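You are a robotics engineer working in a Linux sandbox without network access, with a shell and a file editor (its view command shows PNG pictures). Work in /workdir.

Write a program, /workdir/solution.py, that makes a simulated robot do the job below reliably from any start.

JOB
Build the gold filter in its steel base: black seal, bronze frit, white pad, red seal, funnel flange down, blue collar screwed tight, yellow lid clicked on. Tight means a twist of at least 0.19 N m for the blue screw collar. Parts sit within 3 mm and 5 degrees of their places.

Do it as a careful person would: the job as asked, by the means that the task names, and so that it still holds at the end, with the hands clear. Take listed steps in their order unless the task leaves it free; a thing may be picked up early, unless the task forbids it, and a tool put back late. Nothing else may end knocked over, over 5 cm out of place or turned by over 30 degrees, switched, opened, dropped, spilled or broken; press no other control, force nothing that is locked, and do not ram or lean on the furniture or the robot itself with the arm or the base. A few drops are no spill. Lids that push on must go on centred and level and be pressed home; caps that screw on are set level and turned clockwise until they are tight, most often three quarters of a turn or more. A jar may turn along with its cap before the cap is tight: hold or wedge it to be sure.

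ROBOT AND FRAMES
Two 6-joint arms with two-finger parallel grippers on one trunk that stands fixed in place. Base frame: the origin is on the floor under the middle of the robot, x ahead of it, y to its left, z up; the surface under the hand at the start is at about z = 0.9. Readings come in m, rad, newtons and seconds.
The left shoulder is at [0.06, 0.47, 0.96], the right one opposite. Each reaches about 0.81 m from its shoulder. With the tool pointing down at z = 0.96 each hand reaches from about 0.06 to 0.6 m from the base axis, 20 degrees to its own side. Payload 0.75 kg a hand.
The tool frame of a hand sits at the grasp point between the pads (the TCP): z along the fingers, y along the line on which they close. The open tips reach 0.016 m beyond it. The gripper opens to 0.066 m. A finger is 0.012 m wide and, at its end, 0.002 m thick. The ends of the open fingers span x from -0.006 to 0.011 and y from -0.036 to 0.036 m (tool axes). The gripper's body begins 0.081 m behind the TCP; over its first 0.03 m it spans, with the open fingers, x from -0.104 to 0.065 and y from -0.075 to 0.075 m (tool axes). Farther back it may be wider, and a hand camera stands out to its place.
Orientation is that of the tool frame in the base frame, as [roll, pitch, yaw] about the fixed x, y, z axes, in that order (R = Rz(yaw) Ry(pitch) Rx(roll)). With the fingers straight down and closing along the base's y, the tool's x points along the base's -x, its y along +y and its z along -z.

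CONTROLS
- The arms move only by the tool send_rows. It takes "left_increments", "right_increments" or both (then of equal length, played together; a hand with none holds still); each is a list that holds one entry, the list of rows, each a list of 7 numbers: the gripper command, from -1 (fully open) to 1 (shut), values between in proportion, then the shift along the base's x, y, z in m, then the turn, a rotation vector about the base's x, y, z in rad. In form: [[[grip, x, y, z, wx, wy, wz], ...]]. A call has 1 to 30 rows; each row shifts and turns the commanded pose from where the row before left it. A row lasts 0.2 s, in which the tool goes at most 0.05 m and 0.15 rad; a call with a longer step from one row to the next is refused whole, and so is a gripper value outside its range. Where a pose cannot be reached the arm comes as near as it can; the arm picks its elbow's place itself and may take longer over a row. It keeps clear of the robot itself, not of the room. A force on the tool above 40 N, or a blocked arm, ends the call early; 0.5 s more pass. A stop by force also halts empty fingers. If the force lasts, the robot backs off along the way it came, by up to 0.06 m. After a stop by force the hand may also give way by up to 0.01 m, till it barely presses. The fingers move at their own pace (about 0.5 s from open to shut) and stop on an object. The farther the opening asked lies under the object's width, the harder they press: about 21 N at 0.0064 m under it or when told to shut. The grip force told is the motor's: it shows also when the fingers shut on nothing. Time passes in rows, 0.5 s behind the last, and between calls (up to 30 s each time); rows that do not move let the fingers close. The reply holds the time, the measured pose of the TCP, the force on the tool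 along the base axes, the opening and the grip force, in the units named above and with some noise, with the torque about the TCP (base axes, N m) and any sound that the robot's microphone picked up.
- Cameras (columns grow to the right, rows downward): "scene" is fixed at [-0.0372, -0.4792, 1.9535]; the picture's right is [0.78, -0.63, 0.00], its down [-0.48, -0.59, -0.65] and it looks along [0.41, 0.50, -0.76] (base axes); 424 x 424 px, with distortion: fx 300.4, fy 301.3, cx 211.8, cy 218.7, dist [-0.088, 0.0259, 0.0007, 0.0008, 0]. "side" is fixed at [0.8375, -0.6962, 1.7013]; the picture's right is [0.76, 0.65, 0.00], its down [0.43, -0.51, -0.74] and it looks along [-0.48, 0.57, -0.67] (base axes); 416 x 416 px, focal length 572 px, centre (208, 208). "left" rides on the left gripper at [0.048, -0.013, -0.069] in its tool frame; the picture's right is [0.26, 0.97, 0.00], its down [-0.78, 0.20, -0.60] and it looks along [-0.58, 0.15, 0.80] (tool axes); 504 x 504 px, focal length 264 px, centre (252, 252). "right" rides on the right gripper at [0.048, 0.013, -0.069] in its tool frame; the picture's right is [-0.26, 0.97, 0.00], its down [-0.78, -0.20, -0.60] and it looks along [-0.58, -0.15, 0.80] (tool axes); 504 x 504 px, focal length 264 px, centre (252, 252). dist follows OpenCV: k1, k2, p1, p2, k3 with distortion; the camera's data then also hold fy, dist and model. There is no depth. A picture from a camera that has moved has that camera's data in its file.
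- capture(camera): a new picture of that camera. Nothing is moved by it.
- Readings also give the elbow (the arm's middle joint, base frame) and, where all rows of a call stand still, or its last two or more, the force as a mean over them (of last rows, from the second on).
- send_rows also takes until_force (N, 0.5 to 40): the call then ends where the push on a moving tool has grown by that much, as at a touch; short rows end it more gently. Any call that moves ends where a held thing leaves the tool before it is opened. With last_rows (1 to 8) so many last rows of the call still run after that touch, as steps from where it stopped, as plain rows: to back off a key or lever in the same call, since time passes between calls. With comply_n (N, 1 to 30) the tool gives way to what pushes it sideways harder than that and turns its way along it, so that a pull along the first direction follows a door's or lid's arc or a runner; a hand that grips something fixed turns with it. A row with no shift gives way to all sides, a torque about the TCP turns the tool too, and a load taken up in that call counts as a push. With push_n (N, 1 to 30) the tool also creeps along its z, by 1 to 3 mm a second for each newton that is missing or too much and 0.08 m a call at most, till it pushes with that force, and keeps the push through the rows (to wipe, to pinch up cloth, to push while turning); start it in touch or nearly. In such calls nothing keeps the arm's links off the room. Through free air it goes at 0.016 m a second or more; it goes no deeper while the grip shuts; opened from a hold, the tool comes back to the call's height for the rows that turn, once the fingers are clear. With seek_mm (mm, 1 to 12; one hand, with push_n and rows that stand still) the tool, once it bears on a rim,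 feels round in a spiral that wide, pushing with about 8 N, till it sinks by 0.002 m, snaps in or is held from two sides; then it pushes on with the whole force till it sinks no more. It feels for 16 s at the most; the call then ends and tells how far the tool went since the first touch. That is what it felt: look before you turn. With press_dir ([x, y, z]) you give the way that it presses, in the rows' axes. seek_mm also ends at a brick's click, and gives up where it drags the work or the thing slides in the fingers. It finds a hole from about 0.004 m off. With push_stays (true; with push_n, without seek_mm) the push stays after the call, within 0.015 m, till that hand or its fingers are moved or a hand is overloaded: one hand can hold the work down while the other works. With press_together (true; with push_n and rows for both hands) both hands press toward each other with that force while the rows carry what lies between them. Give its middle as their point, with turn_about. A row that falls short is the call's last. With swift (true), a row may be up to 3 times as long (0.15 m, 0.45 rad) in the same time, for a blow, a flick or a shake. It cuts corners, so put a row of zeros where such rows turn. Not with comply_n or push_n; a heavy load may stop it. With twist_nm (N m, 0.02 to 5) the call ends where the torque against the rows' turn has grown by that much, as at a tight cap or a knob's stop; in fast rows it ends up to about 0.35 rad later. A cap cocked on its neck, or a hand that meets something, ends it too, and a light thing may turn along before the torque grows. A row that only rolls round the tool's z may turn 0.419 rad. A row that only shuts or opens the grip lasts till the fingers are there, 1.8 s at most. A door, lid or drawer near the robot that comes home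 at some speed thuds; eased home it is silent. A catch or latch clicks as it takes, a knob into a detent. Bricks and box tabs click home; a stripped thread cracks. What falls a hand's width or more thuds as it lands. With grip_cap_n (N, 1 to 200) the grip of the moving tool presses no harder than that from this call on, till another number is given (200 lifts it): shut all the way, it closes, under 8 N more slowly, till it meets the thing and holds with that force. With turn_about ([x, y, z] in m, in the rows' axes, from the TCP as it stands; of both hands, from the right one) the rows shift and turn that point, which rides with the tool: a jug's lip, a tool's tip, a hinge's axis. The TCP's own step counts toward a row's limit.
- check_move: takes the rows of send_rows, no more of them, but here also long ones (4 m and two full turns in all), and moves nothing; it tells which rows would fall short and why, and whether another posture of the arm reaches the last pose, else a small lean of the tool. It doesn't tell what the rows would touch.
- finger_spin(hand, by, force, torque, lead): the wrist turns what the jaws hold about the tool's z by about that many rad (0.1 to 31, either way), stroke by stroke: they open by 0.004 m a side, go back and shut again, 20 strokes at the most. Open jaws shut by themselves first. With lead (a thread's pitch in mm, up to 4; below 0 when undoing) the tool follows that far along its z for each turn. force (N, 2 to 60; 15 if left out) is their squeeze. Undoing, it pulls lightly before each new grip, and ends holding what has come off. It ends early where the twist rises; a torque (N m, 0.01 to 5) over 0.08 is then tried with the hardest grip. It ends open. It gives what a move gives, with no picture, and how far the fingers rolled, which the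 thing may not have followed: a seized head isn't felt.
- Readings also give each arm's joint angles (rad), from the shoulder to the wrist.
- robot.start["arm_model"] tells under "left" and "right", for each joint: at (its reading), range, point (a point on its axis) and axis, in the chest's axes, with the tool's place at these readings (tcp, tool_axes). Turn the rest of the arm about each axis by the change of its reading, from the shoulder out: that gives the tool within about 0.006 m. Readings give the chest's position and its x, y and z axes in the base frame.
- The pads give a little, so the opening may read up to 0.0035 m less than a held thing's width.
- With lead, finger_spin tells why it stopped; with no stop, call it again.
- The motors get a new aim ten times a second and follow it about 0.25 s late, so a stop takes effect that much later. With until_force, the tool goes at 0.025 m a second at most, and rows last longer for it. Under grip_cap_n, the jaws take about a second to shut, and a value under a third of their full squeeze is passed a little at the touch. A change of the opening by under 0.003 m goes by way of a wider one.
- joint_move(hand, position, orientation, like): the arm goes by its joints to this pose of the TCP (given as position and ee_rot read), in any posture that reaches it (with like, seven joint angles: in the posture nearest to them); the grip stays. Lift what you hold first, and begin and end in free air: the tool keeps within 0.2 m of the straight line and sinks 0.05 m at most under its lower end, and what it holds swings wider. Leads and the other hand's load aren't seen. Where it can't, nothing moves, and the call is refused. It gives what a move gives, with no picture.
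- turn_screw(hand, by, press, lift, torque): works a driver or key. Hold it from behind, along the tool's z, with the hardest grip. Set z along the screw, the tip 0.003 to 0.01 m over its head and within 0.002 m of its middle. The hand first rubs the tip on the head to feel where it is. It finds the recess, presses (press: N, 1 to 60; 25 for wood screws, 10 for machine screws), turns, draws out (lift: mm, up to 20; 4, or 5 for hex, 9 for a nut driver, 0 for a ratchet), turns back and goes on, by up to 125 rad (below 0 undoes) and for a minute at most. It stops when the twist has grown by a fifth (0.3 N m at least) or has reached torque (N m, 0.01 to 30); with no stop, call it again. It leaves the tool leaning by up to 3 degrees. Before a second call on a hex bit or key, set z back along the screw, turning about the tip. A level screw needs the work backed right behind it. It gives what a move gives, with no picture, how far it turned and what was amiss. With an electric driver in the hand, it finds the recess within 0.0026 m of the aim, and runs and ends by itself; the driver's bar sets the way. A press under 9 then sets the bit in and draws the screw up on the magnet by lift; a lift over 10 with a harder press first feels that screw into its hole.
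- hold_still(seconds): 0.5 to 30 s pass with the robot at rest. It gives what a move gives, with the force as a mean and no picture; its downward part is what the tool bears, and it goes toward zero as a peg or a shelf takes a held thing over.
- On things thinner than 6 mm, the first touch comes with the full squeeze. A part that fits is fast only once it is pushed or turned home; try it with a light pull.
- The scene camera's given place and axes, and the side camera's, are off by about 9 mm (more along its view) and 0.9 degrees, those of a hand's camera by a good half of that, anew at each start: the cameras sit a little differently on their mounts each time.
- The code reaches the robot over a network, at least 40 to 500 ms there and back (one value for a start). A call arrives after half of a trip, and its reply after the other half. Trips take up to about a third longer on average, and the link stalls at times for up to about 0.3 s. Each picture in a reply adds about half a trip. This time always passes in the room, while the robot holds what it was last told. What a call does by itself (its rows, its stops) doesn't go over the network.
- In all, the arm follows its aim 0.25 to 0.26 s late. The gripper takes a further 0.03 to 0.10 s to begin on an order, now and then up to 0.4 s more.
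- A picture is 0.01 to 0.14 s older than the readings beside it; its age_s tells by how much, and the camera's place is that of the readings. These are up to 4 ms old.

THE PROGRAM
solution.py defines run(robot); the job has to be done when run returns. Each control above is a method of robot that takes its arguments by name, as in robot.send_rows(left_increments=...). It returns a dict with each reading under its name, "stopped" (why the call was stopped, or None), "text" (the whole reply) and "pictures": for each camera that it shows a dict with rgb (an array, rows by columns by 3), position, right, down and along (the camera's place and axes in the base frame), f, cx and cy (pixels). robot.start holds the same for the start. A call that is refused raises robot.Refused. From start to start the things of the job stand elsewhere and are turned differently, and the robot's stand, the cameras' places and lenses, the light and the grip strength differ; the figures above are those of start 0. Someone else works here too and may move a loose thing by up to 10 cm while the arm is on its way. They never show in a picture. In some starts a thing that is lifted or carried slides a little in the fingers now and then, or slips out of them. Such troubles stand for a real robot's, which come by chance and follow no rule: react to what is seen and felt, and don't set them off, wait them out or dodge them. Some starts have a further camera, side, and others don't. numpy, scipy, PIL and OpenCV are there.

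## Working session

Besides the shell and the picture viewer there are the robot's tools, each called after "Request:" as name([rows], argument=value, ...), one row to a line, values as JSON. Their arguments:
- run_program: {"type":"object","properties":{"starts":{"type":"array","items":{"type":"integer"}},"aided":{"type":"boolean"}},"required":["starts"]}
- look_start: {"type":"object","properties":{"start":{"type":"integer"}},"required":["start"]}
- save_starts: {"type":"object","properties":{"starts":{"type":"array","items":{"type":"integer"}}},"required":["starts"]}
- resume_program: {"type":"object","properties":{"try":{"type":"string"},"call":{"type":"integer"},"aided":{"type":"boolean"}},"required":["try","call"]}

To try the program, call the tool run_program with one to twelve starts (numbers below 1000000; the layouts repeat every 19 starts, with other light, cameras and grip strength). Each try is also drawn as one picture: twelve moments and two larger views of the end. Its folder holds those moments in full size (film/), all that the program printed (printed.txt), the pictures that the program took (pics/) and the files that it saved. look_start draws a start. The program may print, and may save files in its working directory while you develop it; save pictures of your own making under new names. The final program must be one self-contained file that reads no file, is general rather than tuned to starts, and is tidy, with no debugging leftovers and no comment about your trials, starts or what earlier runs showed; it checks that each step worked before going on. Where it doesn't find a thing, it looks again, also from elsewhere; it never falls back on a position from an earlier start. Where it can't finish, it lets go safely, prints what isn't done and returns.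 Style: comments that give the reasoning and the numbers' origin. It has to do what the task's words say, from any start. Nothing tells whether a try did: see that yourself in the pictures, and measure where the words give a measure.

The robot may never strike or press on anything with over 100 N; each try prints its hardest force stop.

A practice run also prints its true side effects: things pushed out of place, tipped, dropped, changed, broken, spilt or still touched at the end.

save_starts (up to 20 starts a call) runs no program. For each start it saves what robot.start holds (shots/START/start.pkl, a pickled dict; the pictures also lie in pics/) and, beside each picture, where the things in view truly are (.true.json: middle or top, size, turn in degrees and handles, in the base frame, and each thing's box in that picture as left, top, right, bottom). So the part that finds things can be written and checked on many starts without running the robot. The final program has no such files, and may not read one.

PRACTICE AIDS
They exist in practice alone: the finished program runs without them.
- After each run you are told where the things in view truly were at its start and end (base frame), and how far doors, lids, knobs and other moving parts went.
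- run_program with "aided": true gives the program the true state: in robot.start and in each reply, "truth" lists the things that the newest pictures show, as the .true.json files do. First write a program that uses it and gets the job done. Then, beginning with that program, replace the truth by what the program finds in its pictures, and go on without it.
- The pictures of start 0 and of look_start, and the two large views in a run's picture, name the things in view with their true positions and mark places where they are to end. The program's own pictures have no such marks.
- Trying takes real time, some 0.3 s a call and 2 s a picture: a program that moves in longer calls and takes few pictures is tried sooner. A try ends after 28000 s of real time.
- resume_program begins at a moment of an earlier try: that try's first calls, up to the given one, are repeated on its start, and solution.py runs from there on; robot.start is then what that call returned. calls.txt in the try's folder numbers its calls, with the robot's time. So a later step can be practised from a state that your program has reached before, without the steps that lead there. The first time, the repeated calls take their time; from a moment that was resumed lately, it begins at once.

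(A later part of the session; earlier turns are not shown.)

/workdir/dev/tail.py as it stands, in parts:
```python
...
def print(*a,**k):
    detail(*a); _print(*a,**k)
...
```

Request:
run_program(starts=[401,402,403,404,405,406,407,408])

```text
start 401: the program ran to its end; ended at 637 s after 449 calls; force stops 0; side effects: none; picture: runs/064_start401/film.png
truly, at the start (base frame, m): steel filter base middle [0.381, -0.097, 0.93], turned -24.0 degrees; black seal middle [0.385, 0.031, 0.916], turned -61.0 degrees; bronze frit middle [0.449, 0.066, 0.917], turned -61.0 degrees; white filter pad middle [0.351, 0.095, 0.916], turned -61.0 degrees; red seal middle [0.414, 0.129, 0.916], turned -61.0 degrees; clear filter funnel middle [0.323, -0.241, 0.93], turned 52.0 degrees; blue screw collar middle [0.31, -0.329, 0.91], turned 149.0 degrees; yellow funnel lid middle [0.471, -0.231, 0.906], turned 138.0 degrees; disc rest middle [0.4, 0.08, 0.907], turned -61.0 degrees; hood light switch middle [0.459, 0.25, 1.3], turned to 14.0 degrees (shut -14.0, open 14.0); waste bottle cap middle [0.665, 0.015, 1.064], turned -90.0 degrees; memory module middle [0.612, -0.345, 0.905], turned -85.0 degrees; waste bottle middle [0.665, 0.015, 0.986], turned -90.0 degrees; wash bottle middle [0.676, 0.124, 1.005], turned -30.0 degrees; intake tray middle [0.645, -0.35, 0.916], turned -86.0 degrees; memory module middle [0.646, -0.352, 0.905], turned -87.0 degrees
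truly, at the end (base frame, m): steel filter base middle [0.381, -0.096, 0.93], turned -28.0 degrees; bronze frit middle [0.376, -0.106, 0.949], turned -70.0 degrees; white filter pad middle [0.377, -0.106, 0.952], turned -87.0 degrees; red seal middle [0.376, -0.106, 0.955], turned -103.0 degrees; clear filter funnel middle [0.377, -0.106, 0.986], turned 51.0 degrees; blue screw collar middle [0.376, -0.106, 0.96], turned 163.0 degrees; yellow funnel lid middle [0.377, -0.106, 1.014], turned -173.0 degrees; hood light switch middle [0.459, 0.25, 1.3], turned to 14.0 degrees (shut -14.0, open 14.0); disc rest middle [0.403, 0.077, 0.907], turned -61.0 degrees; memory module middle [0.612, -0.345, 0.905], turned -85.0 degrees
truly, parts that move: hood light switch turns from -14 (shut) to 14 (open) degrees: 14 at the start, 14 to 14 on the way, 14 at the end; left waste cupboard door turns from 0 (shut) to 108 (open) degrees: 0 at the start, 0 to 0 on the way, 0 at the end; right waste cupboard door turns from 0 (shut) to 108 (open) degrees: 0 at the start, 0 to 0 on the way, 0 at the end
black seal: it slipped out of the fingers; trying again
collar: turned by 724 degrees, twist 0.65 N m
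lid: the hand is up against something; trying again

start 402: the program ran to its end; ended at 642 s after 394 calls; force stops 0; side effects: none; picture: runs/064_start402/film.png
truly, at the start (base frame, m): steel filter base middle [0.363, -0.023, 0.93], turned -86.0 degrees; black seal middle [0.363, 0.081, 0.916], turned -80.0 degrees; bronze frit middle [0.434, 0.093, 0.917], turned -80.0 degrees; white filter pad middle [0.351, 0.152, 0.916], turned -80.0 degrees; red seal middle [0.422, 0.164, 0.916], turned -80.0 degrees; clear filter funnel middle [0.482, -0.066, 0.93], turned 169.0 degrees; blue screw collar middle [0.382, -0.23, 0.91], turned -92.0 degrees; yellow funnel lid middle [0.461, -0.144, 0.906], turned -65.0 degrees; disc rest middle [0.392, 0.122, 0.907], turned -80.0 degrees; hood light switch middle [0.509, 0.3, 1.3], turned to 14.0 degrees (shut -14.0, open 14.0); waste bottle cap middle [0.715, 0.065, 1.064], turned -90.0 degrees
truly, at the end (base frame, m): steel filter base middle [0.357, -0.029, 0.93], turned -92.0 degrees; black seal middle [0.346, -0.03, 0.945], turned -79.0 degrees; bronze frit middle [0.346, -0.03, 0.949], turned -101.0 degrees; white filter pad middle [0.347, -0.028, 0.952], turned -97.0 degrees; red seal middle [0.346, -0.028, 0.955], turned -105.0 degrees; clear filter funnel middle [0.346, -0.028, 0.986], turned 175.0 degrees; blue screw collar middle [0.346, -0.029, 0.96], turned -96.0 degrees; yellow funnel lid middle [0.346, -0.028, 1.014], turned -46.0 degrees; hood light switch middle [0.509, 0.3, 1.3], turned to 14.0 degrees (shut -14.0, open 14.0); disc rest middle [0.393, 0.121, 0.907], turned -80.0 degrees
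truly, parts that move: hood light switch turns from -14 (shut) to 14 (open) degrees: 14 at the start, 14 to 14 on the way, 14 at the end
collar: turned by 749 degrees, twist 0.76 N m

start 403: the program ran to its end; ended at 707 s after 442 calls; force stops 0; side effects: none; picture: runs/064_start403/film.png
truly, at the start (base frame, m): steel filter base middle [0.501, -0.079, 0.93], turned -48.0 degrees; black seal middle [0.399, 0.181, 0.916], turned -108.0 degrees; bronze frit middle [0.467, 0.158, 0.917], turned -108.0 degrees; white filter pad middle [0.421, 0.249, 0.916], turned -108.0 degrees; red seal middle [0.489, 0.227, 0.916], turned -108.0 degrees; clear filter funnel middle [0.557, -0.222, 0.93], turned 102.0 degrees; blue screw collar middle [0.429, -0.222, 0.91], turned -125.0 degrees; yellow funnel lid middle [0.397, 0.055, 0.906], turned -82.0 degrees; disc rest middle [0.444, 0.204, 0.907], turned -108.0 degrees; hood light switch middle [0.559, 0.35, 1.3], turned to 14.0 degrees (shut -14.0, open 14.0)
truly, at the end (base frame, m): steel filter base middle [0.503, -0.082, 0.93], turned -52.0 degrees; black seal middle [0.495, -0.088, 0.945], turned -165.0 degrees; bronze frit middle [0.495, -0.089, 0.949], turned -157.0 degrees; white filter pad middle [0.495, -0.089, 0.952], turned -155.0 degrees; red seal middle [0.495, -0.088, 0.955], turned -150.0 degrees; clear filter funnel middle [0.495, -0.088, 0.986], turned 113.0 degrees; blue screw collar middle [0.494, -0.088, 0.96], turned -142.0 degrees; yellow funnel lid middle [0.495, -0.088, 1.014], turned -98.0 degrees; hood light switch middle [0.559, 0.35, 1.3], turned to 14.0 degrees (shut -14.0, open 14.0); disc rest middle [0.444, 0.203, 0.907], turned -108.0 degrees
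truly, parts that move: hood light switch turns from -14 (shut) to 14 (open) degrees: 14 at the start, 14 to 14 on the way, 14 at the end; left waste cupboard door turns from 0 (shut) to 108 (open) degrees: 0 at the start, 0 to 0 on the way, 0 at the end
collar: turned by 732 degrees, twist 0.61 N m

start 404: the program ran to its end; ended at 582 s after 354 calls; force stops 0; side effects: none; picture: runs/064_start404/film.png
truly, at the start (base frame, m): steel filter base middle [0.315, -0.187, 0.93], turned -16.0 degrees; black seal middle [0.364, -0.017, 0.916], turned -92.0 degrees; bronze frit middle [0.436, -0.02, 0.917], turned -92.0 degrees; white filter pad middle [0.367, 0.055, 0.916], turned -92.0 degrees; red seal middle [0.438, 0.052, 0.916], turned -92.0 degrees; clear filter funnel middle [0.339, -0.356, 0.93], turned 140.0 degrees; blue screw collar middle [0.466, -0.164, 0.91], turned -68.0 degrees; yellow funnel lid middle [0.471, -0.274, 0.906], turned -20.0 degrees; disc rest middle [0.401, 0.017, 0.907], turned -92.0 degrees; hood light switch middle [0.459, 0.2, 1.3], turned to 14.0 degrees (shut -14.0, open 14.0); memory module middle [0.612, -0.395, 0.905], turned -85.0 degrees; intake tray middle [0.645, -0.4, 0.916], turned -86.0 degrees; memory module middle [0.646, -0.402, 0.905], turned -87.0 degrees; waste bottle cap middle [0.665, -0.035, 1.064], turned -90.0 degrees; laptop memory module middle [0.678, -0.355, 0.905], turned -86.0 degrees; waste bottle middle [0.665, -0.035, 0.986], turned -90.0 degrees
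truly, at the end (base frame, m): steel filter base middle [0.314, -0.19, 0.93], turned -20.0 degrees; black seal middle [0.31, -0.2, 0.945], turned -93.0 degrees; bronze frit middle [0.311, -0.2, 0.949], turned -99.0 degrees; white filter pad middle [0.31, -0.199, 0.952], turned -108.0 degrees; red seal middle [0.31, -0.199, 0.955], turned -105.0 degrees; clear filter funnel middle [0.311, -0.2, 0.986], turned 163.0 degrees; blue screw collar middle [0.31, -0.2, 0.96], turned -61.0 degrees; yellow funnel lid middle [0.311, -0.2, 1.014], turned -10.0 degrees; hood light switch middle [0.459, 0.2, 1.3], turned to 14.0 degrees (shut -14.0, open 14.0); memory module middle [0.612, -0.395, 0.905], turned -85.0 degrees
truly, parts that move: hood light switch turns from -14 (shut) to 14 (open) degrees: 14 at the start, 14 to 14 on the way, 14 at the end; left waste cupboard door turns from 0 (shut) to 108 (open) degrees: 0 at the start, 0 to 0 on the way, 0 at the end
collar: turned by 725 degrees, twist 0.50 N m
lid: it is not where it was; trying again

start 405: the program ran to its end; ended at 760 s after 449 calls; force stops 0; side effects: none; picture: runs/064_start405/film.png
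truly, at the start (base frame, m): steel filter base middle [0.424, 0.023, 0.93], turned -84.0 degrees; black seal middle [0.482, 0.146, 0.916], turned -71.0 degrees; bronze frit middle [0.55, 0.17, 0.917], turned -71.0 degrees; white filter pad middle [0.458, 0.214, 0.916], turned -71.0 degrees; red seal middle [0.526, 0.238, 0.916], turned -71.0 degrees; clear filter funnel middle [0.442, -0.142, 0.93], turned 82.0 degrees; blue screw collar middle [0.54, -0.14, 0.91], turned -132.0 degrees; yellow funnel lid middle [0.393, -0.267, 0.906], turned 52.0 degrees; disc rest middle [0.504, 0.192, 0.907], turned -71.0 degrees; hood light switch middle [0.559, 0.35, 1.3], turned to 14.0 degrees (shut -14.0, open 14.0)
truly, at the end (base frame, m): steel filter base middle [0.422, 0.024, 0.93], turned -87.0 degrees; black seal middle [0.411, 0.024, 0.945], turned -88.0 degrees; bronze frit middle [0.411, 0.024, 0.949], turned -94.0 degrees; white filter pad middle [0.411, 0.024, 0.952], turned -95.0 degrees; red seal middle [0.411, 0.024, 0.955], turned -131.0 degrees; clear filter funnel middle [0.411, 0.024, 0.986], turned 87.0 degrees; blue screw collar middle [0.411, 0.024, 0.96], turned -116.0 degrees; yellow funnel lid middle [0.411, 0.024, 1.014], turned 72.0 degrees; hood light switch middle [0.559, 0.35, 1.3], turned to 14.0 degrees (shut -14.0, open 14.0); disc rest middle [0.505, 0.192, 0.907], turned -71.0 degrees
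truly, parts that move: hood light switch turns from -14 (shut) to 14 (open) degrees: 14 at the start, 14 to 14 on the way, 14 at the end; left waste cupboard door turns from 0 (shut) to 108 (open) degrees: 0 at the start, 0 to 0 on the way, 0 at the end
collar: turned by 721 degrees, twist 0.57 N m

start 406: the program ran to its end; ended at 672 s after 397 calls; force stops 0; side effects: none; picture: runs/064_start406/film.png
truly, at the start (base frame, m): steel filter base middle [0.437, -0.065, 0.93], turned 113.0 degrees; black seal middle [0.388, 0.127, 0.916], turned -88.0 degrees; bronze frit middle [0.46, 0.129, 0.917], turned -88.0 degrees; white filter pad middle [0.386, 0.199, 0.916], turned -88.0 degrees; red seal middle [0.458, 0.201, 0.916], turned -88.0 degrees; clear filter funnel middle [0.546, 0.146, 0.93], turned -91.0 degrees; blue screw collar middle [0.517, -0.246, 0.91], turned 58.0 degrees; yellow funnel lid middle [0.528, 0.055, 0.906], turned 75.0 degrees; disc rest middle [0.423, 0.164, 0.907], turned -88.0 degrees; hood light switch middle [0.559, 0.35, 1.3], turned to 14.0 degrees (shut -14.0, open 14.0)
truly, at the end (base frame, m): steel filter base middle [0.431, -0.073, 0.93], turned 104.0 degrees; black seal middle [0.441, -0.069, 0.945], turned -88.0 degrees; bronze frit middle [0.441, -0.07, 0.949], turned -96.0 degrees; white filter pad middle [0.442, -0.07, 0.952], turned -110.0 degrees; red seal middle [0.441, -0.07, 0.955], turned -118.0 degrees; clear filter funnel middle [0.442, -0.07, 0.986], turned -121.0 degrees; blue screw collar middle [0.442, -0.07, 0.96], turned 55.0 degrees; yellow funnel lid middle [0.442, -0.07, 1.014], turned 65.0 degrees; hood light switch middle [0.559, 0.35, 1.3], turned to 14.0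 degrees (shut -14.0, open 14.0); disc rest middle [0.423, 0.164, 0.907], turned -88.0 degrees
truly, parts that move: hood light switch turns from -14 (shut) to 14 (open) degrees: 14 at the start, 14 to 14 on the way, 14 at the end; left waste cupboard door turns from 0 (shut) to 108 (open) degrees: 0 at the start, 0 to 0 on the way, 0 at the end
collar: turned by 741 degrees, twist 0.59 N m

start 407: the program ran to its end; ended at 618 s after 412 calls; force stops 0; side effects: none; picture: runs/064_start407/film.png
truly, at the start (base frame, m): steel filter base middle [0.359, -0.03, 0.93], turned 107.0 degrees; black seal middle [0.346, 0.1, 0.916], turned -84.0 degrees; bronze frit middle [0.418, 0.108, 0.917], turned -84.0 degrees; white filter pad middle [0.339, 0.172, 0.916], turned -84.0 degrees; red seal middle [0.41, 0.179, 0.916], turned -84.0 degrees; clear filter funnel middle [0.323, -0.151, 0.93], turned -70.0 degrees; blue screw collar middle [0.497, -0.01, 0.91], turned -102.0 degrees; yellow funnel lid middle [0.36, -0.275, 0.906], turned -141.0 degrees; disc rest middle [0.378, 0.14, 0.907], turned -84.0 degrees; hood light switch middle [0.509, 0.3, 1.3], turned to 14.0 degrees (shut -14.0, open 14.0)
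truly, at the end (base frame, m): steel filter base middle [0.354, -0.031, 0.93], turned 95.0 degrees; black seal middle [0.364, -0.03, 0.945], turned -103.0 degrees; bronze frit middle [0.364, -0.03, 0.949], turned -108.0 degrees; white filter pad middle [0.366, -0.029, 0.952], turned -111.0 degrees; red seal middle [0.365, -0.029, 0.955], turned -117.0 degrees; clear filter funnel middle [0.365, -0.029, 0.986], turned -79.0 degrees; blue screw collar middle [0.365, -0.03, 0.96], turned -122.0 degrees; yellow funnel lid middle [0.365, -0.029, 1.014], turned -119.0 degrees; hood light switch middle [0.509, 0.3, 1.3], turned to 14.0 degrees (shut -14.0, open 14.0); disc rest middle [0.378, 0.14, 0.907], turned -84.0 degrees
truly, parts that move: hood light switch turns from -14 (shut) to 14 (open) degrees: 14 at the start, 14 to 14 on the way, 14 at the end; left waste cupboard door turns from 0 (shut) to 108 (open) degrees: 0 at the start, 0 to 0 on the way, 0 at the end
collar: turned by 721 degrees, twist 0.60 N m

start 408: the program ran to its end; ended at 635 s after 439 calls; force stops 0; side effects: none; picture: runs/064_start408/film.png
truly, at the start (base frame, m): steel filter base middle [0.477, 0.005, 0.93], turned 67.0 degrees; black seal middle [0.339, 0.201, 0.916], turned -117.0 degrees; bronze frit middle [0.404, 0.169, 0.917], turned -117.0 degrees; red seal middle [0.436, 0.233, 0.916], turned -117.0 degrees; clear filter funnel middle [0.347, 0.076, 0.93], turned -80.0 degrees; blue screw collar middle [0.505, -0.125, 0.91], turned 103.0 degrees; yellow funnel lid middle [0.373, -0.154, 0.906], turned -64.0 degrees; disc rest middle [0.388, 0.217, 0.907], turned -117.0 degrees
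truly, at the end (base frame, m): steel filter base middle [0.474, 0.001, 0.93], turned 65.0 degrees; white filter pad middle [0.485, -0.004, 0.952], turned -135.0 degrees; red seal middle [0.484, -0.003, 0.955], turned -136.0 degrees; clear filter funnel middle [0.484, -0.003, 0.986], turned -77.0 degrees; blue screw collar middle [0.484, -0.003, 0.96], turned 100.0 degrees; yellow funnel lid middle [0.484, -0.003, 1.014], turned -61.0 degrees; disc rest middle [0.388, 0.217, 0.907], turned -116.0 degrees
truly, parts that move: left waste cupboard door turns from 0 (shut) to 108 (open) degrees: 0 at the start, 0 to 0 on the way, 0 at the end; right waste cupboard door turns from 0 (shut) to 108 (open) degrees: 0 at the start, 0 to 0 on the way, 0 at the end
collar: turned by 730 degrees, twist 0.54 N m
```

```bash
cd /workdir && ls runs | tail -9 && cat runs/064_start401/printed.txt && ls runs/064_start401 && ls runs/064_start401/pics | wc -l && sed -n 1,70p runs/064_start401/calls.txt | cut -c1-160
```

```text
063_start9009
064_start401
064_start402
064_start403
064_start404
064_start405
064_start406
064_start407
064_start408
black seal: it slipped out of the fingers; trying again
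collar: turned by 724 degrees, twist 0.65 N m
lid: the hand is up against something; trying again
calls.txt
film
film.png
pics
printed.txt
solution.py
230
1 2.8 s send_rows
2 4.1 s send_rows
3 6.2 s hold_still
4 6.2 s capture
5 11.3 s send_rows
6 14.1 s send_rows
7 16.1 s hold_still
8 16.1 s capture
9 22.0 s send_rows
10 25.9 s send_rows
11 26.0 s capture
12 27.4 s send_rows
13 27.4 s capture
14 29.1 s send_rows
15 30.6 s send_rows
16 32.4 s send_rows
17 32.4 s capture
18 34.0 s send_rows
19 35.6 s send_rows
20 37.1 s send_rows
21 37.2 s capture
22 39.5 s send_rows
23 41.1 s send_rows
24 41.1 s capture
25 44.1 s send_rows
26 44.1 s capture
27 46.0 s send_rows
28 46.0 s capture
29 47.6 s send_rows
30 48.8 s send_rows
31 50.1 s send_rows
32 52.7 s send_rows
33 52.8 s capture
34 55.6 s send_rows
35 55.7 s capture
36 59.9 s send_rows
37 59.9 s capture
38 63.5 s send_rows
39 63.6 s capture
40 69.2 s send_rows
41 69.3 s capture
42 70.7 s send_rows
43 70.8 s capture
44 72.4 s send_rows
45 73.5 s send_rows
46 73.6 s capture
47 75.2 s send_rows
48 76.8 s send_rows
49 78.4 s send_rows
50 78.5 s capture
51 79.5 s send_rows
52 81.8 s send_rows
53 83.3 s send_rows
54 83.4 s capture
55 87.9 s send_rows
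56 88.0 s capture
57 89.8 s send_rows
58 91.3 s send_rows
59 91.4 s capture
60 92.8 s send_rows
61 94.4 s send_rows
62 94.5 s capture
63 96.2 s send_rows
64 97.8 s send_rows
65 99.3 s send_rows
66 99.4 s capture
67 100.5 s send_rows
68 102.5 s send_rows
69 102.6 s capture
70 105.0 s send_rows
```

View /workdir/runs/064_start401/film.png

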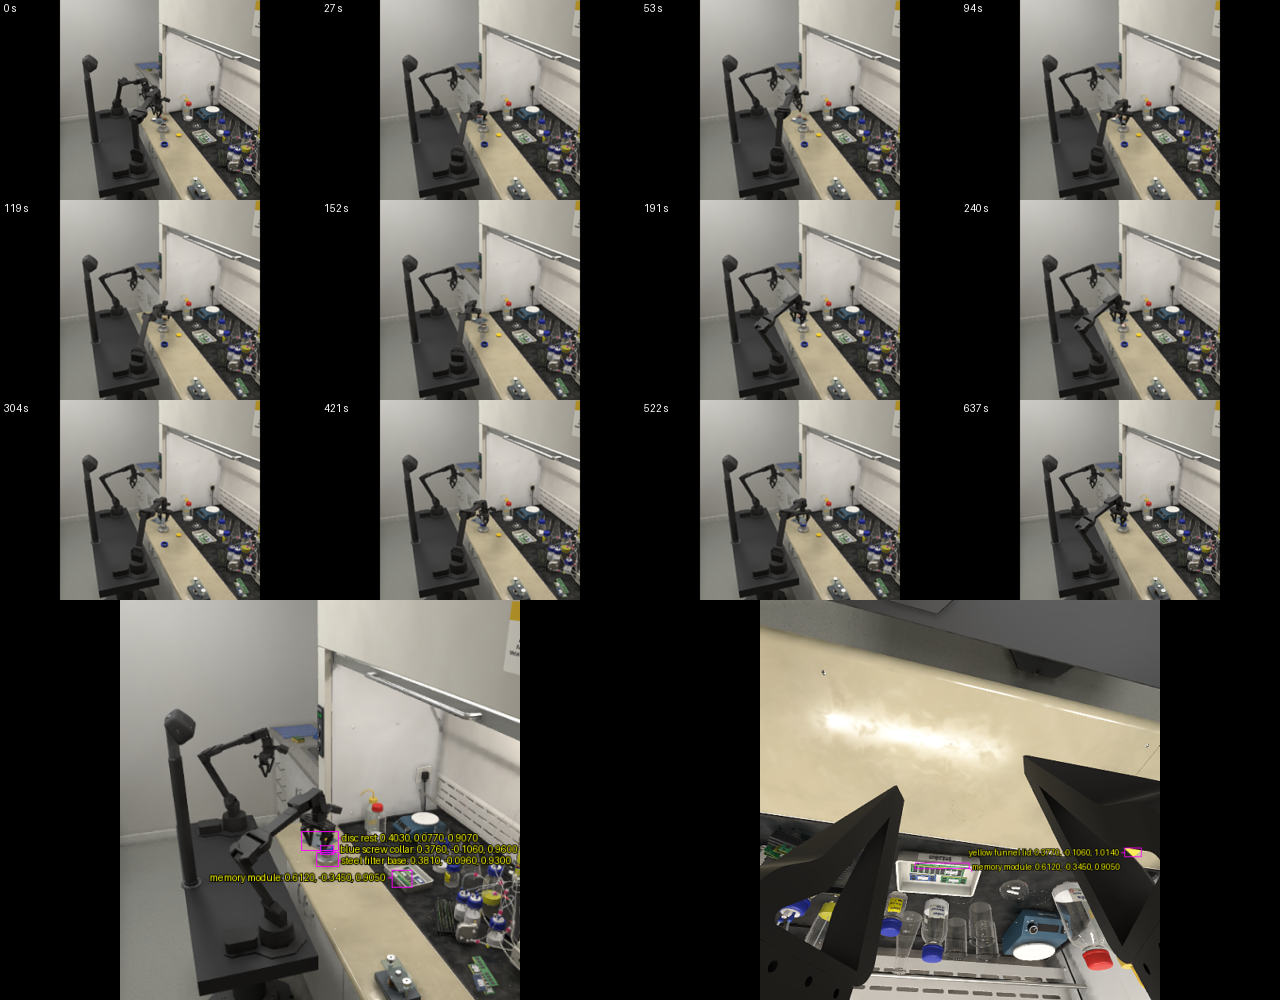

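```bash
cd /workdir && ls runs/064_start401/pics | grep png | head -50 | tr '\n' ' ' && python - <<'EOF'
import glob, cv2, numpy as np, os
fs = sorted(glob.glob('runs/064_start401/pics/*right*.png'))
print(len(fs))
sel = fs[3:33]
tiles=[]
for f in sel:
    im=cv2.imread(f); im=cv2.resize(im,(250,250),interpolation=cv2.INTER_AREA)
    cv2.putText(im,os.path.basename(f)[:4],(3,16),cv2.FONT_HERSHEY_SIMPLEX,0.55,(0,0,255),2)
    tiles.append(im)
while len(tiles)%6: tiles.append(np.zeros_like(tiles[0]))
cv2.imwrite('view/a.png',np.vstack([np.hstack(tiles[i:i+6]) for i in range(0,len(tiles),6)]))
EOF
```

```text
000_left.png 000_right.png 000_scene.png 000_side.png 005_right.png 010_left.png 014_right.png 017_right.png 021_right.png 026_right.png 030_right.png 032_right.png 035_right.png 041_right.png 043_right.png 046_right.png 048_right.png 051_right.png 053_right.png 056_right.png 061_right.png 066_right.png 069_right.png 072_right.png 076_right.png 080_right.png 084_right.png 086_right.png 089_right.png 092_right.png 101_right.png 103_right.png 106_right.png 109_right.png 112_right.png 120_right.png 124_right.png 127_right.png 129_right.png 131_right.png 134_right.png 141_right.png 144_right.png 146_right.png 150_right.png 157_right.png 161_right.png 164_right.png 168_left.png 170_left.png 101
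```

View /workdir/view/a.png

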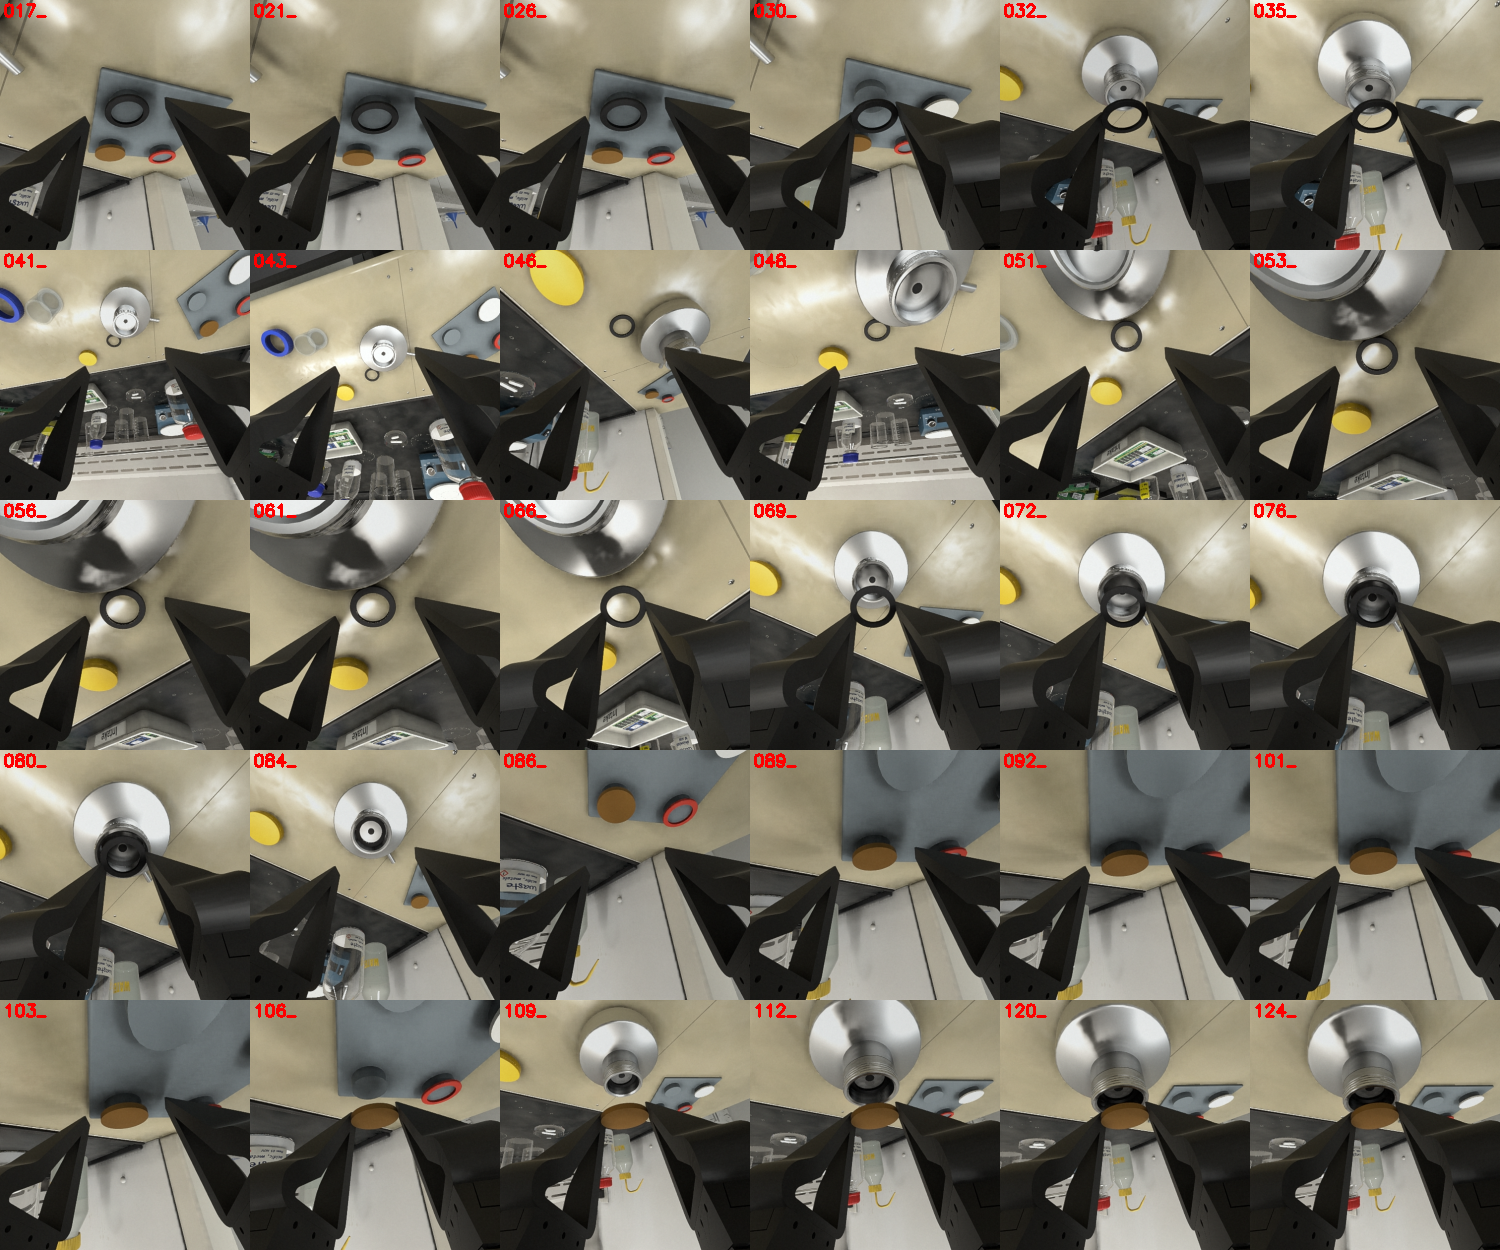

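Request:
run_program(starts=[409,410,411,412,413,414,415,416,417,418,419])

```text
start 409: the program ran to its end; ended at 624 s after 423 calls; force stops 0; side effects: none; picture: runs/065_start409/film.png
truly, at the start (base frame, m): steel filter base middle [0.341, -0.081, 0.93], turned -80.0 degrees; black seal middle [0.365, 0.062, 0.916], turned -97.0 degrees; bronze frit middle [0.436, 0.053, 0.917], turned -97.0 degrees; white filter pad middle [0.374, 0.134, 0.916], turned -97.0 degrees; red seal middle [0.446, 0.124, 0.916], turned -97.0 degrees; clear filter funnel middle [0.281, -0.21, 0.93], turned -19.0 degrees; blue screw collar middle [0.312, -0.305, 0.91], turned 135.0 degrees; yellow funnel lid middle [0.41, -0.193, 0.906], turned -63.0 degrees; disc rest middle [0.405, 0.093, 0.907], turned -97.0 degrees; hood light switch middle [0.459, 0.25, 1.3], turned to 14.0 degrees (shut -14.0, open 14.0); waste bottle cap middle [0.665, 0.015, 1.064], turned -90.0 degrees; memory module middle [0.612, -0.345, 0.905], turned -85.0 degrees; waste bottle middle [0.665, 0.015, 0.986], turned -90.0 degrees; wash bottle middle [0.676, 0.125, 1.005], turned -30.0 degrees; short stir bar middle [0.674, -0.135, 0.908], turned -82.0 degrees; intake tray middle [0.645, -0.35, 0.916], turned -86.0 degrees
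truly, at the end (base frame, m): steel filter base middle [0.334, -0.083, 0.93], turned -92.0 degrees; black seal middle [0.324, -0.082, 0.945], turned -114.0 degrees; bronze frit middle [0.324, -0.082, 0.949], turned -125.0 degrees; white filter pad middle [0.324, -0.082, 0.952], turned -124.0 degrees; red seal middle [0.323, -0.082, 0.955], turned -180.0 degrees; clear filter funnel middle [0.323, -0.082, 0.986], turned -24.0 degrees; blue screw collar middle [0.323, -0.082, 0.96], turned 143.0 degrees; yellow funnel lid middle [0.323, -0.082, 1.014], turned -45.0 degrees; hood light switch middle [0.459, 0.25, 1.3], turned to 14.0 degrees (shut -14.0, open 14.0); disc rest middle [0.409, 0.09, 0.907], turned -97.0 degrees; memory module middle [0.612, -0.345, 0.905], turned -85.0 degrees
truly, parts that move: hood light switch turns from -14 (shut) to 14 (open) degrees: 14 at the start, 14 to 14 on the way, 14 at the end; left waste cupboard door turns from 0 (shut) to 108 (open) degrees: 0 at the start, 0 to 0 on the way, 0 at the end; right waste cupboard door turns from 0 (shut) to 108 (open) degrees: 0 at the start, 0 to 0 on the way, 0 at the end
collar: it is not where it was; trying again
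collar: turned by 728 degrees, twist 0.60 N m

start 410: the program ran to its end; ended at 646 s after 422 calls; force stops 0; side effects: none; picture: runs/065_start410/film.png
truly, at the start (base frame, m): steel filter base middle [0.427, -0.023, 0.93], turned -87.0 degrees; black seal middle [0.404, 0.131, 0.916], turned -100.0 degrees; bronze frit middle [0.475, 0.118, 0.917], turned -100.0 degrees; white filter pad middle [0.417, 0.201, 0.916], turned -100.0 degrees; red seal middle [0.488, 0.189, 0.916], turned -100.0 degrees; clear filter funnel middle [0.407, -0.136, 0.93], turned -14.0 degrees; blue screw collar middle [0.517, -0.169, 0.91], turned -89.0 degrees; yellow funnel lid middle [0.417, -0.33, 0.906], turned 110.0 degrees; disc rest middle [0.446, 0.16, 0.907], turned -100.0 degrees; hood light switch middle [0.559, 0.3, 1.3], turned to 14.0 degrees (shut -14.0, open 14.0)
truly, at the end (base frame, m): steel filter base middle [0.427, -0.025, 0.93], turned -98.0 degrees; bronze frit middle [0.416, -0.025, 0.949], turned -110.0 degrees; white filter pad middle [0.417, -0.023, 0.952], turned -129.0 degrees; red seal middle [0.417, -0.024, 0.955], turned -133.0 degrees; clear filter funnel middle [0.417, -0.024, 0.986], turned -19.0 degrees; blue screw collar middle [0.416, -0.024, 0.96], turned -96.0 degrees; yellow funnel lid middle [0.417, -0.024, 1.014], turned 138.0 degrees; hood light switch middle [0.559, 0.3, 1.3], turned to 14.0 degrees (shut -14.0, open 14.0); disc rest middle [0.448, 0.158, 0.907], turned -100.0 degrees
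truly, parts that move: hood light switch turns from -14 (shut) to 14 (open) degrees: 14 at the start, 14 to 14 on the way, 14 at the end; left waste cupboard door turns from 0 (shut) to 108 (open) degrees: 0 at the start, 0 to 0 on the way, 0 at the end; right waste cupboard door turns from 0 (shut) to 108 (open) degrees: 0 at the start, 0 to 0 on the way, 0 at the end
funnel: it is not where it was; trying again
collar: turned by 740 degrees, twist 0.62 N m

start 411: the program ran to its end; ended at 673 s after 377 calls; force stops 0; side effects: none; picture: runs/065_start411/film.png
truly, at the start (base frame, m): steel filter base middle [0.346, -0.078, 0.93], turned -89.0 degrees; black seal middle [0.286, 0.114, 0.916], turned -121.0 degrees; bronze frit middle [0.347, 0.077, 0.917], turned -121.0 degrees; white filter pad middle [0.324, 0.176, 0.916], turned -121.0 degrees; red seal middle [0.385, 0.138, 0.916], turned -121.0 degrees; clear filter funnel middle [0.467, 0.078, 0.93], turned 81.0 degrees; blue screw collar middle [0.423, -0.202, 0.91], turned 124.0 degrees; yellow funnel lid middle [0.478, -0.109, 0.906], turned -3.0 degrees; disc rest middle [0.336, 0.126, 0.907], turned -121.0 degrees; waste bottle cap middle [0.665, 0.065, 1.064], turned -90.0 degrees; waste bottle middle [0.665, 0.065, 0.986], turned -90.0 degrees; memory module middle [0.612, -0.295, 0.905], turned -85.0 degrees
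truly, at the end (base frame, m): steel filter base middle [0.343, -0.081, 0.93], turned -95.0 degrees; black seal middle [0.332, -0.08, 0.945], turned -119.0 degrees; bronze frit middle [0.331, -0.08, 0.949], turned -135.0 degrees; white filter pad middle [0.332, -0.08, 0.952], turned -142.0 degrees; red seal middle [0.332, -0.08, 0.955], turned -144.0 degrees; clear filter funnel middle [0.332, -0.08, 0.986], turned 55.0 degrees; blue screw collar middle [0.332, -0.08, 0.96], turned 150.0 degrees; yellow funnel lid middle [0.332, -0.08, 1.014], turned 10.0 degrees; disc rest middle [0.337, 0.125, 0.907], turned -121.0 degrees; memory module middle [0.612, -0.295, 0.905], turned -85.0 degrees
truly, parts that move: left waste cupboard door turns from 0 (shut) to 108 (open) degrees: 0 at the start, 0 to 0 on the way, 0 at the end
collar: it is not where it was; trying again
collar: turned by 723 degrees, twist 0.67 N m

start 412: the program ran to its end; ended at 568 s after 399 calls; force stops 0; side effects: none; picture: runs/065_start412/film.png
truly, at the start (base frame, m): steel filter base middle [0.451, -0.103, 0.93], turned 156.0 degrees; black seal middle [0.281, 0.071, 0.916], turned -105.0 degrees; bronze frit middle [0.35, 0.053, 0.917], turned -105.0 degrees; white filter pad middle [0.3, 0.141, 0.916], turned -105.0 degrees; red seal middle [0.369, 0.122, 0.916], turned -105.0 degrees; clear filter funnel middle [0.298, -0.07, 0.93], turned 96.0 degrees; blue screw collar middle [0.407, -0.326, 0.91], turned 178.0 degrees; yellow funnel lid middle [0.472, 0.029, 0.906], turned -74.0 degrees; disc rest middle [0.325, 0.097, 0.907], turned -105.0 degrees; hood light switch middle [0.459, 0.25, 1.3], turned to 14.0 degrees (shut -14.0, open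 14.0); waste bottle cap middle [0.665, 0.015, 1.064], turned -90.0 degrees; waste bottle middle [0.665, 0.015, 0.986], turned -90.0 degrees; memory module middle [0.612, -0.345, 0.905], turned -85.0 degrees; wash bottle middle [0.676, 0.125, 1.005], turned -30.0 degrees; short stir bar middle [0.674, -0.135, 0.908], turned -82.0 degrees; intake tray middle [0.645, -0.35, 0.916], turned -86.0 degrees
truly, at the end (base frame, m): steel filter base middle [0.453, -0.103, 0.93], turned 154.0 degrees; black seal middle [0.458, -0.093, 0.945], turned -132.0 degrees; white filter pad middle [0.458, -0.093, 0.952], turned -130.0 degrees; red seal middle [0.458, -0.093, 0.955], turned -125.0 degrees; clear filter funnel middle [0.458, -0.093, 0.986], turned 78.0 degrees; blue screw collar middle [0.458, -0.093, 0.96], turned 174.0 degrees; yellow funnel lid middle [0.458, -0.093, 1.014], turned -95.0 degrees; hood light switch middle [0.459, 0.25, 1.3], turned to 14.0 degrees (shut -14.0, open 14.0); disc rest middle [0.325, 0.096, 0.907], turned -105.0 degrees
truly, parts that move: hood light switch turns from -14 (shut) to 14 (open) degrees: 14 at the start, 14 to 14 on the way, 14 at the end; left waste cupboard door turns from 0 (shut) to 108 (open) degrees: 0 at the start, 0 to 0 on the way, 0 at the end
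collar: turned by 741 degrees, twist 0.40 N m

start 413: the program ran to its end; ended at 640 s after 370 calls; force stops 0; side effects: none; picture: runs/065_start413/film.png
truly, at the start (base frame, m): steel filter base middle [0.377, -0.102, 0.93], turned 14.0 degrees; black seal middle [0.346, 0.041, 0.916], turned -97.0 degrees; bronze frit middle [0.418, 0.032, 0.917], turned -97.0 degrees; white filter pad middle [0.355, 0.113, 0.916], turned -97.0 degrees; red seal middle [0.427, 0.103, 0.916], turned -97.0 degrees; clear filter funnel middle [0.304, -0.321, 0.93], turned -153.0 degrees; blue screw collar middle [0.313, -0.233, 0.91], turned -104.0 degrees; yellow funnel lid middle [0.498, -0.24, 0.906], turned 41.0 degrees; disc rest middle [0.386, 0.072, 0.907], turned -97.0 degrees; hood light switch middle [0.459, 0.25, 1.3], turned to 14.0 degrees (shut -14.0, open 14.0); waste bottle cap middle [0.665, 0.015, 1.064], turned -90.0 degrees; waste bottle middle [0.665, 0.015, 0.986], turned -90.0 degrees; memory module middle [0.612, -0.345, 0.905], turned -85.0 degrees; wash bottle middle [0.676, 0.125, 1.005], turned -30.0 degrees; short stir bar middle [0.674, -0.135, 0.908], turned -82.0 degrees; intake tray middle [0.645, -0.35, 0.916], turned -86.0 degrees
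truly, at the end (base frame, m): steel filter base middle [0.377, -0.102, 0.93], turned 13.0 degrees; black seal middle [0.38, -0.113, 0.945], turned -111.0 degrees; bronze frit middle [0.379, -0.113, 0.949], turned -106.0 degrees; white filter pad middle [0.38, -0.113, 0.952], turned -114.0 degrees; red seal middle [0.379, -0.113, 0.955], turned -130.0 degrees; clear filter funnel middle [0.38, -0.113, 0.986], turned -137.0 degrees; blue screw collar middle [0.379, -0.113, 0.96], turned -92.0 degrees; yellow funnel lid middle [0.38, -0.113, 1.014], turned 58.0 degrees; hood light switch middle [0.459, 0.25, 1.3], turned to 14.0 degrees (shut -14.0, open 14.0); disc rest middle [0.387, 0.073, 0.907], turned -97.0 degrees; memory module middle [0.612, -0.345, 0.905], turned -85.0 degrees
truly, parts that move: hood light switch turns from -14 (shut) to 14 (open) degrees: 14 at the start, 14 to 14 on the way, 14 at the end; left waste cupboard door turns from 0 (shut) to 108 (open) degrees: 0 at the start, 0 to 0 on the way, 0 at the end
collar: turned by 732 degrees, twist 0.57 N m

start 414: the program ran to its end; ended at 592 s after 393 calls; force stops 0; side effects: none; picture: runs/065_start414/film.png
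truly, at the start (base frame, m): steel filter base middle [0.389, -0.08, 0.93], turned -121.0 degrees; black seal middle [0.341, 0.088, 0.916], turned -84.0 degrees; bronze frit middle [0.413, 0.096, 0.917], turned -84.0 degrees; white filter pad middle [0.333, 0.16, 0.916], turned -84.0 degrees; red seal middle [0.405, 0.168, 0.916], turned -84.0 degrees; clear filter funnel middle [0.378, -0.212, 0.93], turned 13.0 degrees; blue screw collar middle [0.521, -0.216, 0.91], turned 57.0 degrees; yellow funnel lid middle [0.499, 0.057, 0.906], turned -87.0 degrees; disc rest middle [0.373, 0.128, 0.907], turned -84.0 degrees
truly, at the end (base frame, m): steel filter base middle [0.387, -0.085, 0.93], turned -127.0 degrees; bronze frit middle [0.378, -0.078, 0.949], turned -107.0 degrees; white filter pad middle [0.378, -0.078, 0.952], turned -100.0 degrees; red seal middle [0.379, -0.078, 0.955], turned -109.0 degrees; clear filter funnel middle [0.379, -0.078, 0.986], turned 20.0 degrees; blue screw collar middle [0.379, -0.078, 0.96], turned 56.0 degrees; yellow funnel lid middle [0.379, -0.078, 1.015], turned -103.0 degrees; disc rest middle [0.375, 0.129, 0.907], turned -84.0 degrees
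truly, parts that move: left waste cupboard door turns from 0 (shut) to 108 (open) degrees: 0 at the start, 0 to 0 on the way, 0 at the end
collar: it is not where it was; trying again
collar: turned by 744 degrees, twist 0.46 N m

start 415: the program ran to its end; ended at 708 s after 422 calls; force stops 0; side effects: none; picture: runs/065_start415/film.png
truly, at the start (base frame, m): steel filter base middle [0.469, -0.045, 0.93], turned 96.0 degrees; black seal middle [0.365, 0.063, 0.916], turned -89.0 degrees; bronze frit middle [0.437, 0.064, 0.917], turned -89.0 degrees; white filter pad middle [0.364, 0.135, 0.916], turned -89.0 degrees; red seal middle [0.436, 0.136, 0.916], turned -89.0 degrees; clear filter funnel middle [0.355, -0.034, 0.93], turned -145.0 degrees; blue screw collar middle [0.475, -0.177, 0.91], turned 59.0 degrees; yellow funnel lid middle [0.346, -0.188, 0.906], turned 115.0 degrees; disc rest middle [0.401, 0.1, 0.907], turned -89.0 degrees; waste bottle cap middle [0.715, 0.065, 1.064], turned -90.0 degrees
truly, at the end (base frame, m): steel filter base middle [0.466, -0.048, 0.93], turned 94.0 degrees; black seal middle [0.477, -0.047, 0.945], turned -106.0 degrees; bronze frit middle [0.477, -0.048, 0.949], turned -80.0 degrees; white filter pad middle [0.478, -0.048, 0.952], turned -97.0 degrees; red seal middle [0.477, -0.047, 0.955], turned -99.0 degrees; clear filter funnel middle [0.477, -0.048, 0.986], turned -150.0 degrees; blue screw collar middle [0.477, -0.047, 0.96], turned 57.0 degrees; yellow funnel lid middle [0.477, -0.048, 1.014], turned 118.0 degrees; disc rest middle [0.401, 0.099, 0.907], turned -89.0 degrees
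collar: turned by 745 degrees, twist 0.43 N m

start 416: the program ran to its end; ended at 696 s after 439 calls; force stops 0; side effects: none; picture: runs/065_start416/film.png
truly, at the start (base frame, m): steel filter base middle [0.393, 0.024, 0.93], turned -84.0 degrees; black seal middle [0.433, 0.133, 0.916], turned -77.0 degrees; bronze frit middle [0.503, 0.15, 0.917], turned -77.0 degrees; white filter pad middle [0.416, 0.203, 0.916], turned -77.0 degrees; red seal middle [0.486, 0.22, 0.916], turned -77.0 degrees; clear filter funnel middle [0.354, -0.117, 0.93], turned -66.0 degrees; blue screw collar middle [0.475, -0.285, 0.91], turned -139.0 degrees; yellow funnel lid middle [0.437, -0.162, 0.906], turned -76.0 degrees; disc rest middle [0.459, 0.176, 0.907], turned -77.0 degrees
truly, at the end (base frame, m): steel filter base middle [0.392, 0.024, 0.93], turned -88.0 degrees; white filter pad middle [0.382, 0.025, 0.952], turned -101.0 degrees; red seal middle [0.382, 0.024, 0.955], turned -136.0 degrees; clear filter funnel middle [0.382, 0.024, 0.986], turned -60.0 degrees; blue screw collar middle [0.381, 0.024, 0.96], turned -132.0 degrees; yellow funnel lid middle [0.382, 0.024, 1.014], turned -62.0 degrees; disc rest middle [0.459, 0.176, 0.907], turned -77.0 degrees
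truly, parts that move: left waste cupboard door turns from 0 (shut) to 108 (open) degrees: 0 at the start, 0 to 0 on the way, 0 at the end
funnel: it is not where it was; trying again
collar: turned by 742 degrees, twist 0.67 N m

start 417: the program ran to its end; ended at 482 s after 332 calls; force stops 0; side effects: none; picture: runs/065_start417/film.png
truly, at the start (base frame, m): steel filter base middle [0.325, 0.042, 0.93], turned -70.0 degrees; black seal middle [0.363, 0.192, 0.916], turned -65.0 degrees; bronze frit middle [0.428, 0.222, 0.917], turned -65.0 degrees; white filter pad middle [0.332, 0.257, 0.916], turned -65.0 degrees; red seal middle [0.397, 0.287, 0.916], turned -65.0 degrees; clear filter funnel middle [0.27, -0.134, 0.93], turned -29.0 degrees; blue screw collar middle [0.393, -0.237, 0.91], turned 149.0 degrees; yellow funnel lid middle [0.455, -0.001, 0.906], turned 67.0 degrees; disc rest middle [0.38, 0.239, 0.907], turned -65.0 degrees; waste bottle cap middle [0.665, 0.165, 1.064], turned -90.0 degrees; waste bottle middle [0.665, 0.165, 0.986], turned -90.0 degrees; wash bottle middle [0.676, 0.275, 1.005], turned -30.0 degrees; memory module middle [0.612, -0.195, 0.905], turned -85.0 degrees
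truly, at the end (base frame, m): steel filter base middle [0.326, 0.043, 0.93], turned -74.0 degrees; red seal middle [0.316, 0.04, 0.955], turned -72.0 degrees; clear filter funnel middle [0.316, 0.039, 0.986], turned -27.0 degrees; blue screw collar middle [0.315, 0.04, 0.96], turned 174.0 degrees; yellow funnel lid middle [0.316, 0.039, 1.014], turned 57.0 degrees; disc rest middle [0.38, 0.239, 0.907], turned -65.0 degrees
truly, parts that move: left waste cupboard door turns from 0 (shut) to 108 (open) degrees: 0 at the start, 0 to 0 on the way, 0 at the end; right waste cupboard door turns from 0 (shut) to 108 (open) degrees: 0 at the start, 0 to 0 on the way, 0 at the end
collar: turned by 718 degrees, twist 0.50 N m

start 418: the program ran to its end; ended at 676 s after 399 calls; force stops 0; side effects: none; picture: runs/065_start418/film.png
truly, at the start (base frame, m): steel filter base middle [0.48, -0.163, 0.93], turned -7.0 degrees; black seal middle [0.383, 0.021, 0.916], turned -67.0 degrees; bronze frit middle [0.449, 0.05, 0.917], turned -67.0 degrees; white filter pad middle [0.354, 0.087, 0.916], turned -67.0 degrees; red seal middle [0.421, 0.116, 0.916], turned -67.0 degrees; clear filter funnel middle [0.442, -0.316, 0.93], turned 70.0 degrees; blue screw collar middle [0.274, -0.292, 0.91], turned 30.0 degrees; yellow funnel lid middle [0.334, -0.125, 0.906], turned 96.0 degrees; disc rest middle [0.402, 0.069, 0.907], turned -67.0 degrees; hood light switch middle [0.459, 0.25, 1.3], turned to 14.0 degrees (shut -14.0, open 14.0); waste bottle cap middle [0.665, 0.015, 1.064], turned -90.0 degrees; waste bottle middle [0.665, 0.015, 0.986], turned -90.0 degrees; memory module middle [0.612, -0.345, 0.905], turned -85.0 degrees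; wash bottle middle [0.676, 0.125, 1.005], turned -30.0 degrees; short stir bar middle [0.674, -0.135, 0.908], turned -82.0 degrees; intake tray middle [0.645, -0.35, 0.916], turned -86.0 degrees
truly, at the end (base frame, m): steel filter base middle [0.483, -0.165, 0.93], turned -15.0 degrees; black seal middle [0.481, -0.176, 0.945], turned -114.0 degrees; bronze frit middle [0.48, -0.175, 0.949], turned -91.0 degrees; white filter pad middle [0.481, -0.175, 0.952], turned -100.0 degrees; red seal middle [0.481, -0.175, 0.955], turned -100.0 degrees; clear filter funnel middle [0.481, -0.175, 0.986], turned 74.0 degrees; blue screw collar middle [0.48, -0.175, 0.96], turned -9.0 degrees; yellow funnel lid middle [0.481, -0.175, 1.014], turned 113.0 degrees; hood light switch middle [0.459, 0.25, 1.3], turned to 14.0 degrees (shut -14.0, open 14.0); disc rest middle [0.402, 0.068, 0.907], turned -67.0 degrees; memory module middle [0.612, -0.345, 0.905], turned -85.0 degrees
truly, parts that move: hood light switch turns from -14 (shut) to 14 (open) degrees: 14 at the start, 14 to 14 on the way, 14 at the end; left waste cupboard door turns from 0 (shut) to 108 (open) degrees: 0 at the start, 0 to 0 on the way, 0 at the end; right waste cupboard door turns from 0 (shut) to 108 (open) degrees: 0 at the start, 0 to 0 on the way, 0 at the end
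collar: turned by 743 degrees, twist 0.58 N m
lid: the hand is up against something; trying again
lid: the hand is up against something; trying again

start 419: the program ran to its end; ended at 520 s after 353 calls; force stops 0; side effects: none; picture: runs/065_start419/film.png
truly, at the start (base frame, m): steel filter base middle [0.325, 0.037, 0.93], turned -91.0 degrees; black seal middle [0.284, 0.18, 0.916], turned -111.0 degrees; bronze frit middle [0.352, 0.154, 0.917], turned -111.0 degrees; white filter pad middle [0.31, 0.248, 0.916], turned -111.0 degrees; red seal middle [0.377, 0.222, 0.916], turned -111.0 degrees; clear filter funnel middle [0.357, -0.274, 0.93], turned -127.0 degrees; blue screw collar middle [0.466, -0.169, 0.91], turned -150.0 degrees; yellow funnel lid middle [0.3, -0.06, 0.906], turned -180.0 degrees; disc rest middle [0.331, 0.201, 0.907], turned -111.0 degrees; waste bottle cap middle [0.665, 0.115, 1.064], turned -90.0 degrees; waste bottle middle [0.665, 0.115, 0.986], turned -90.0 degrees; wash bottle middle [0.676, 0.225, 1.005], turned -30.0 degrees; memory module middle [0.612, -0.245, 0.905], turned -85.0 degrees
truly, at the end (base frame, m): steel filter base middle [0.325, 0.038, 0.93], turned -92.0 degrees; black seal middle [0.314, 0.037, 0.945], turned -120.0 degrees; bronze frit middle [0.314, 0.038, 0.949], turned -109.0 degrees; white filter pad middle [0.314, 0.038, 0.952], turned -132.0 degrees; red seal middle [0.314, 0.038, 0.955], turned -149.0 degrees; clear filter funnel middle [0.314, 0.038, 0.986], turned -99.0 degrees; blue screw collar middle [0.314, 0.038, 0.96], turned -120.0 degrees; yellow funnel lid middle [0.314, 0.038, 1.014], turned -176.0 degrees; disc rest middle [0.331,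 0.201, 0.907], turned -111.0 degrees
truly, parts that move: left waste cupboard door turns from 0 (shut) to 108 (open) degrees: 0 at the start, 0 to 0 on the way, 0 at the end
collar: turned by 719 degrees, twist 0.36 N m
```

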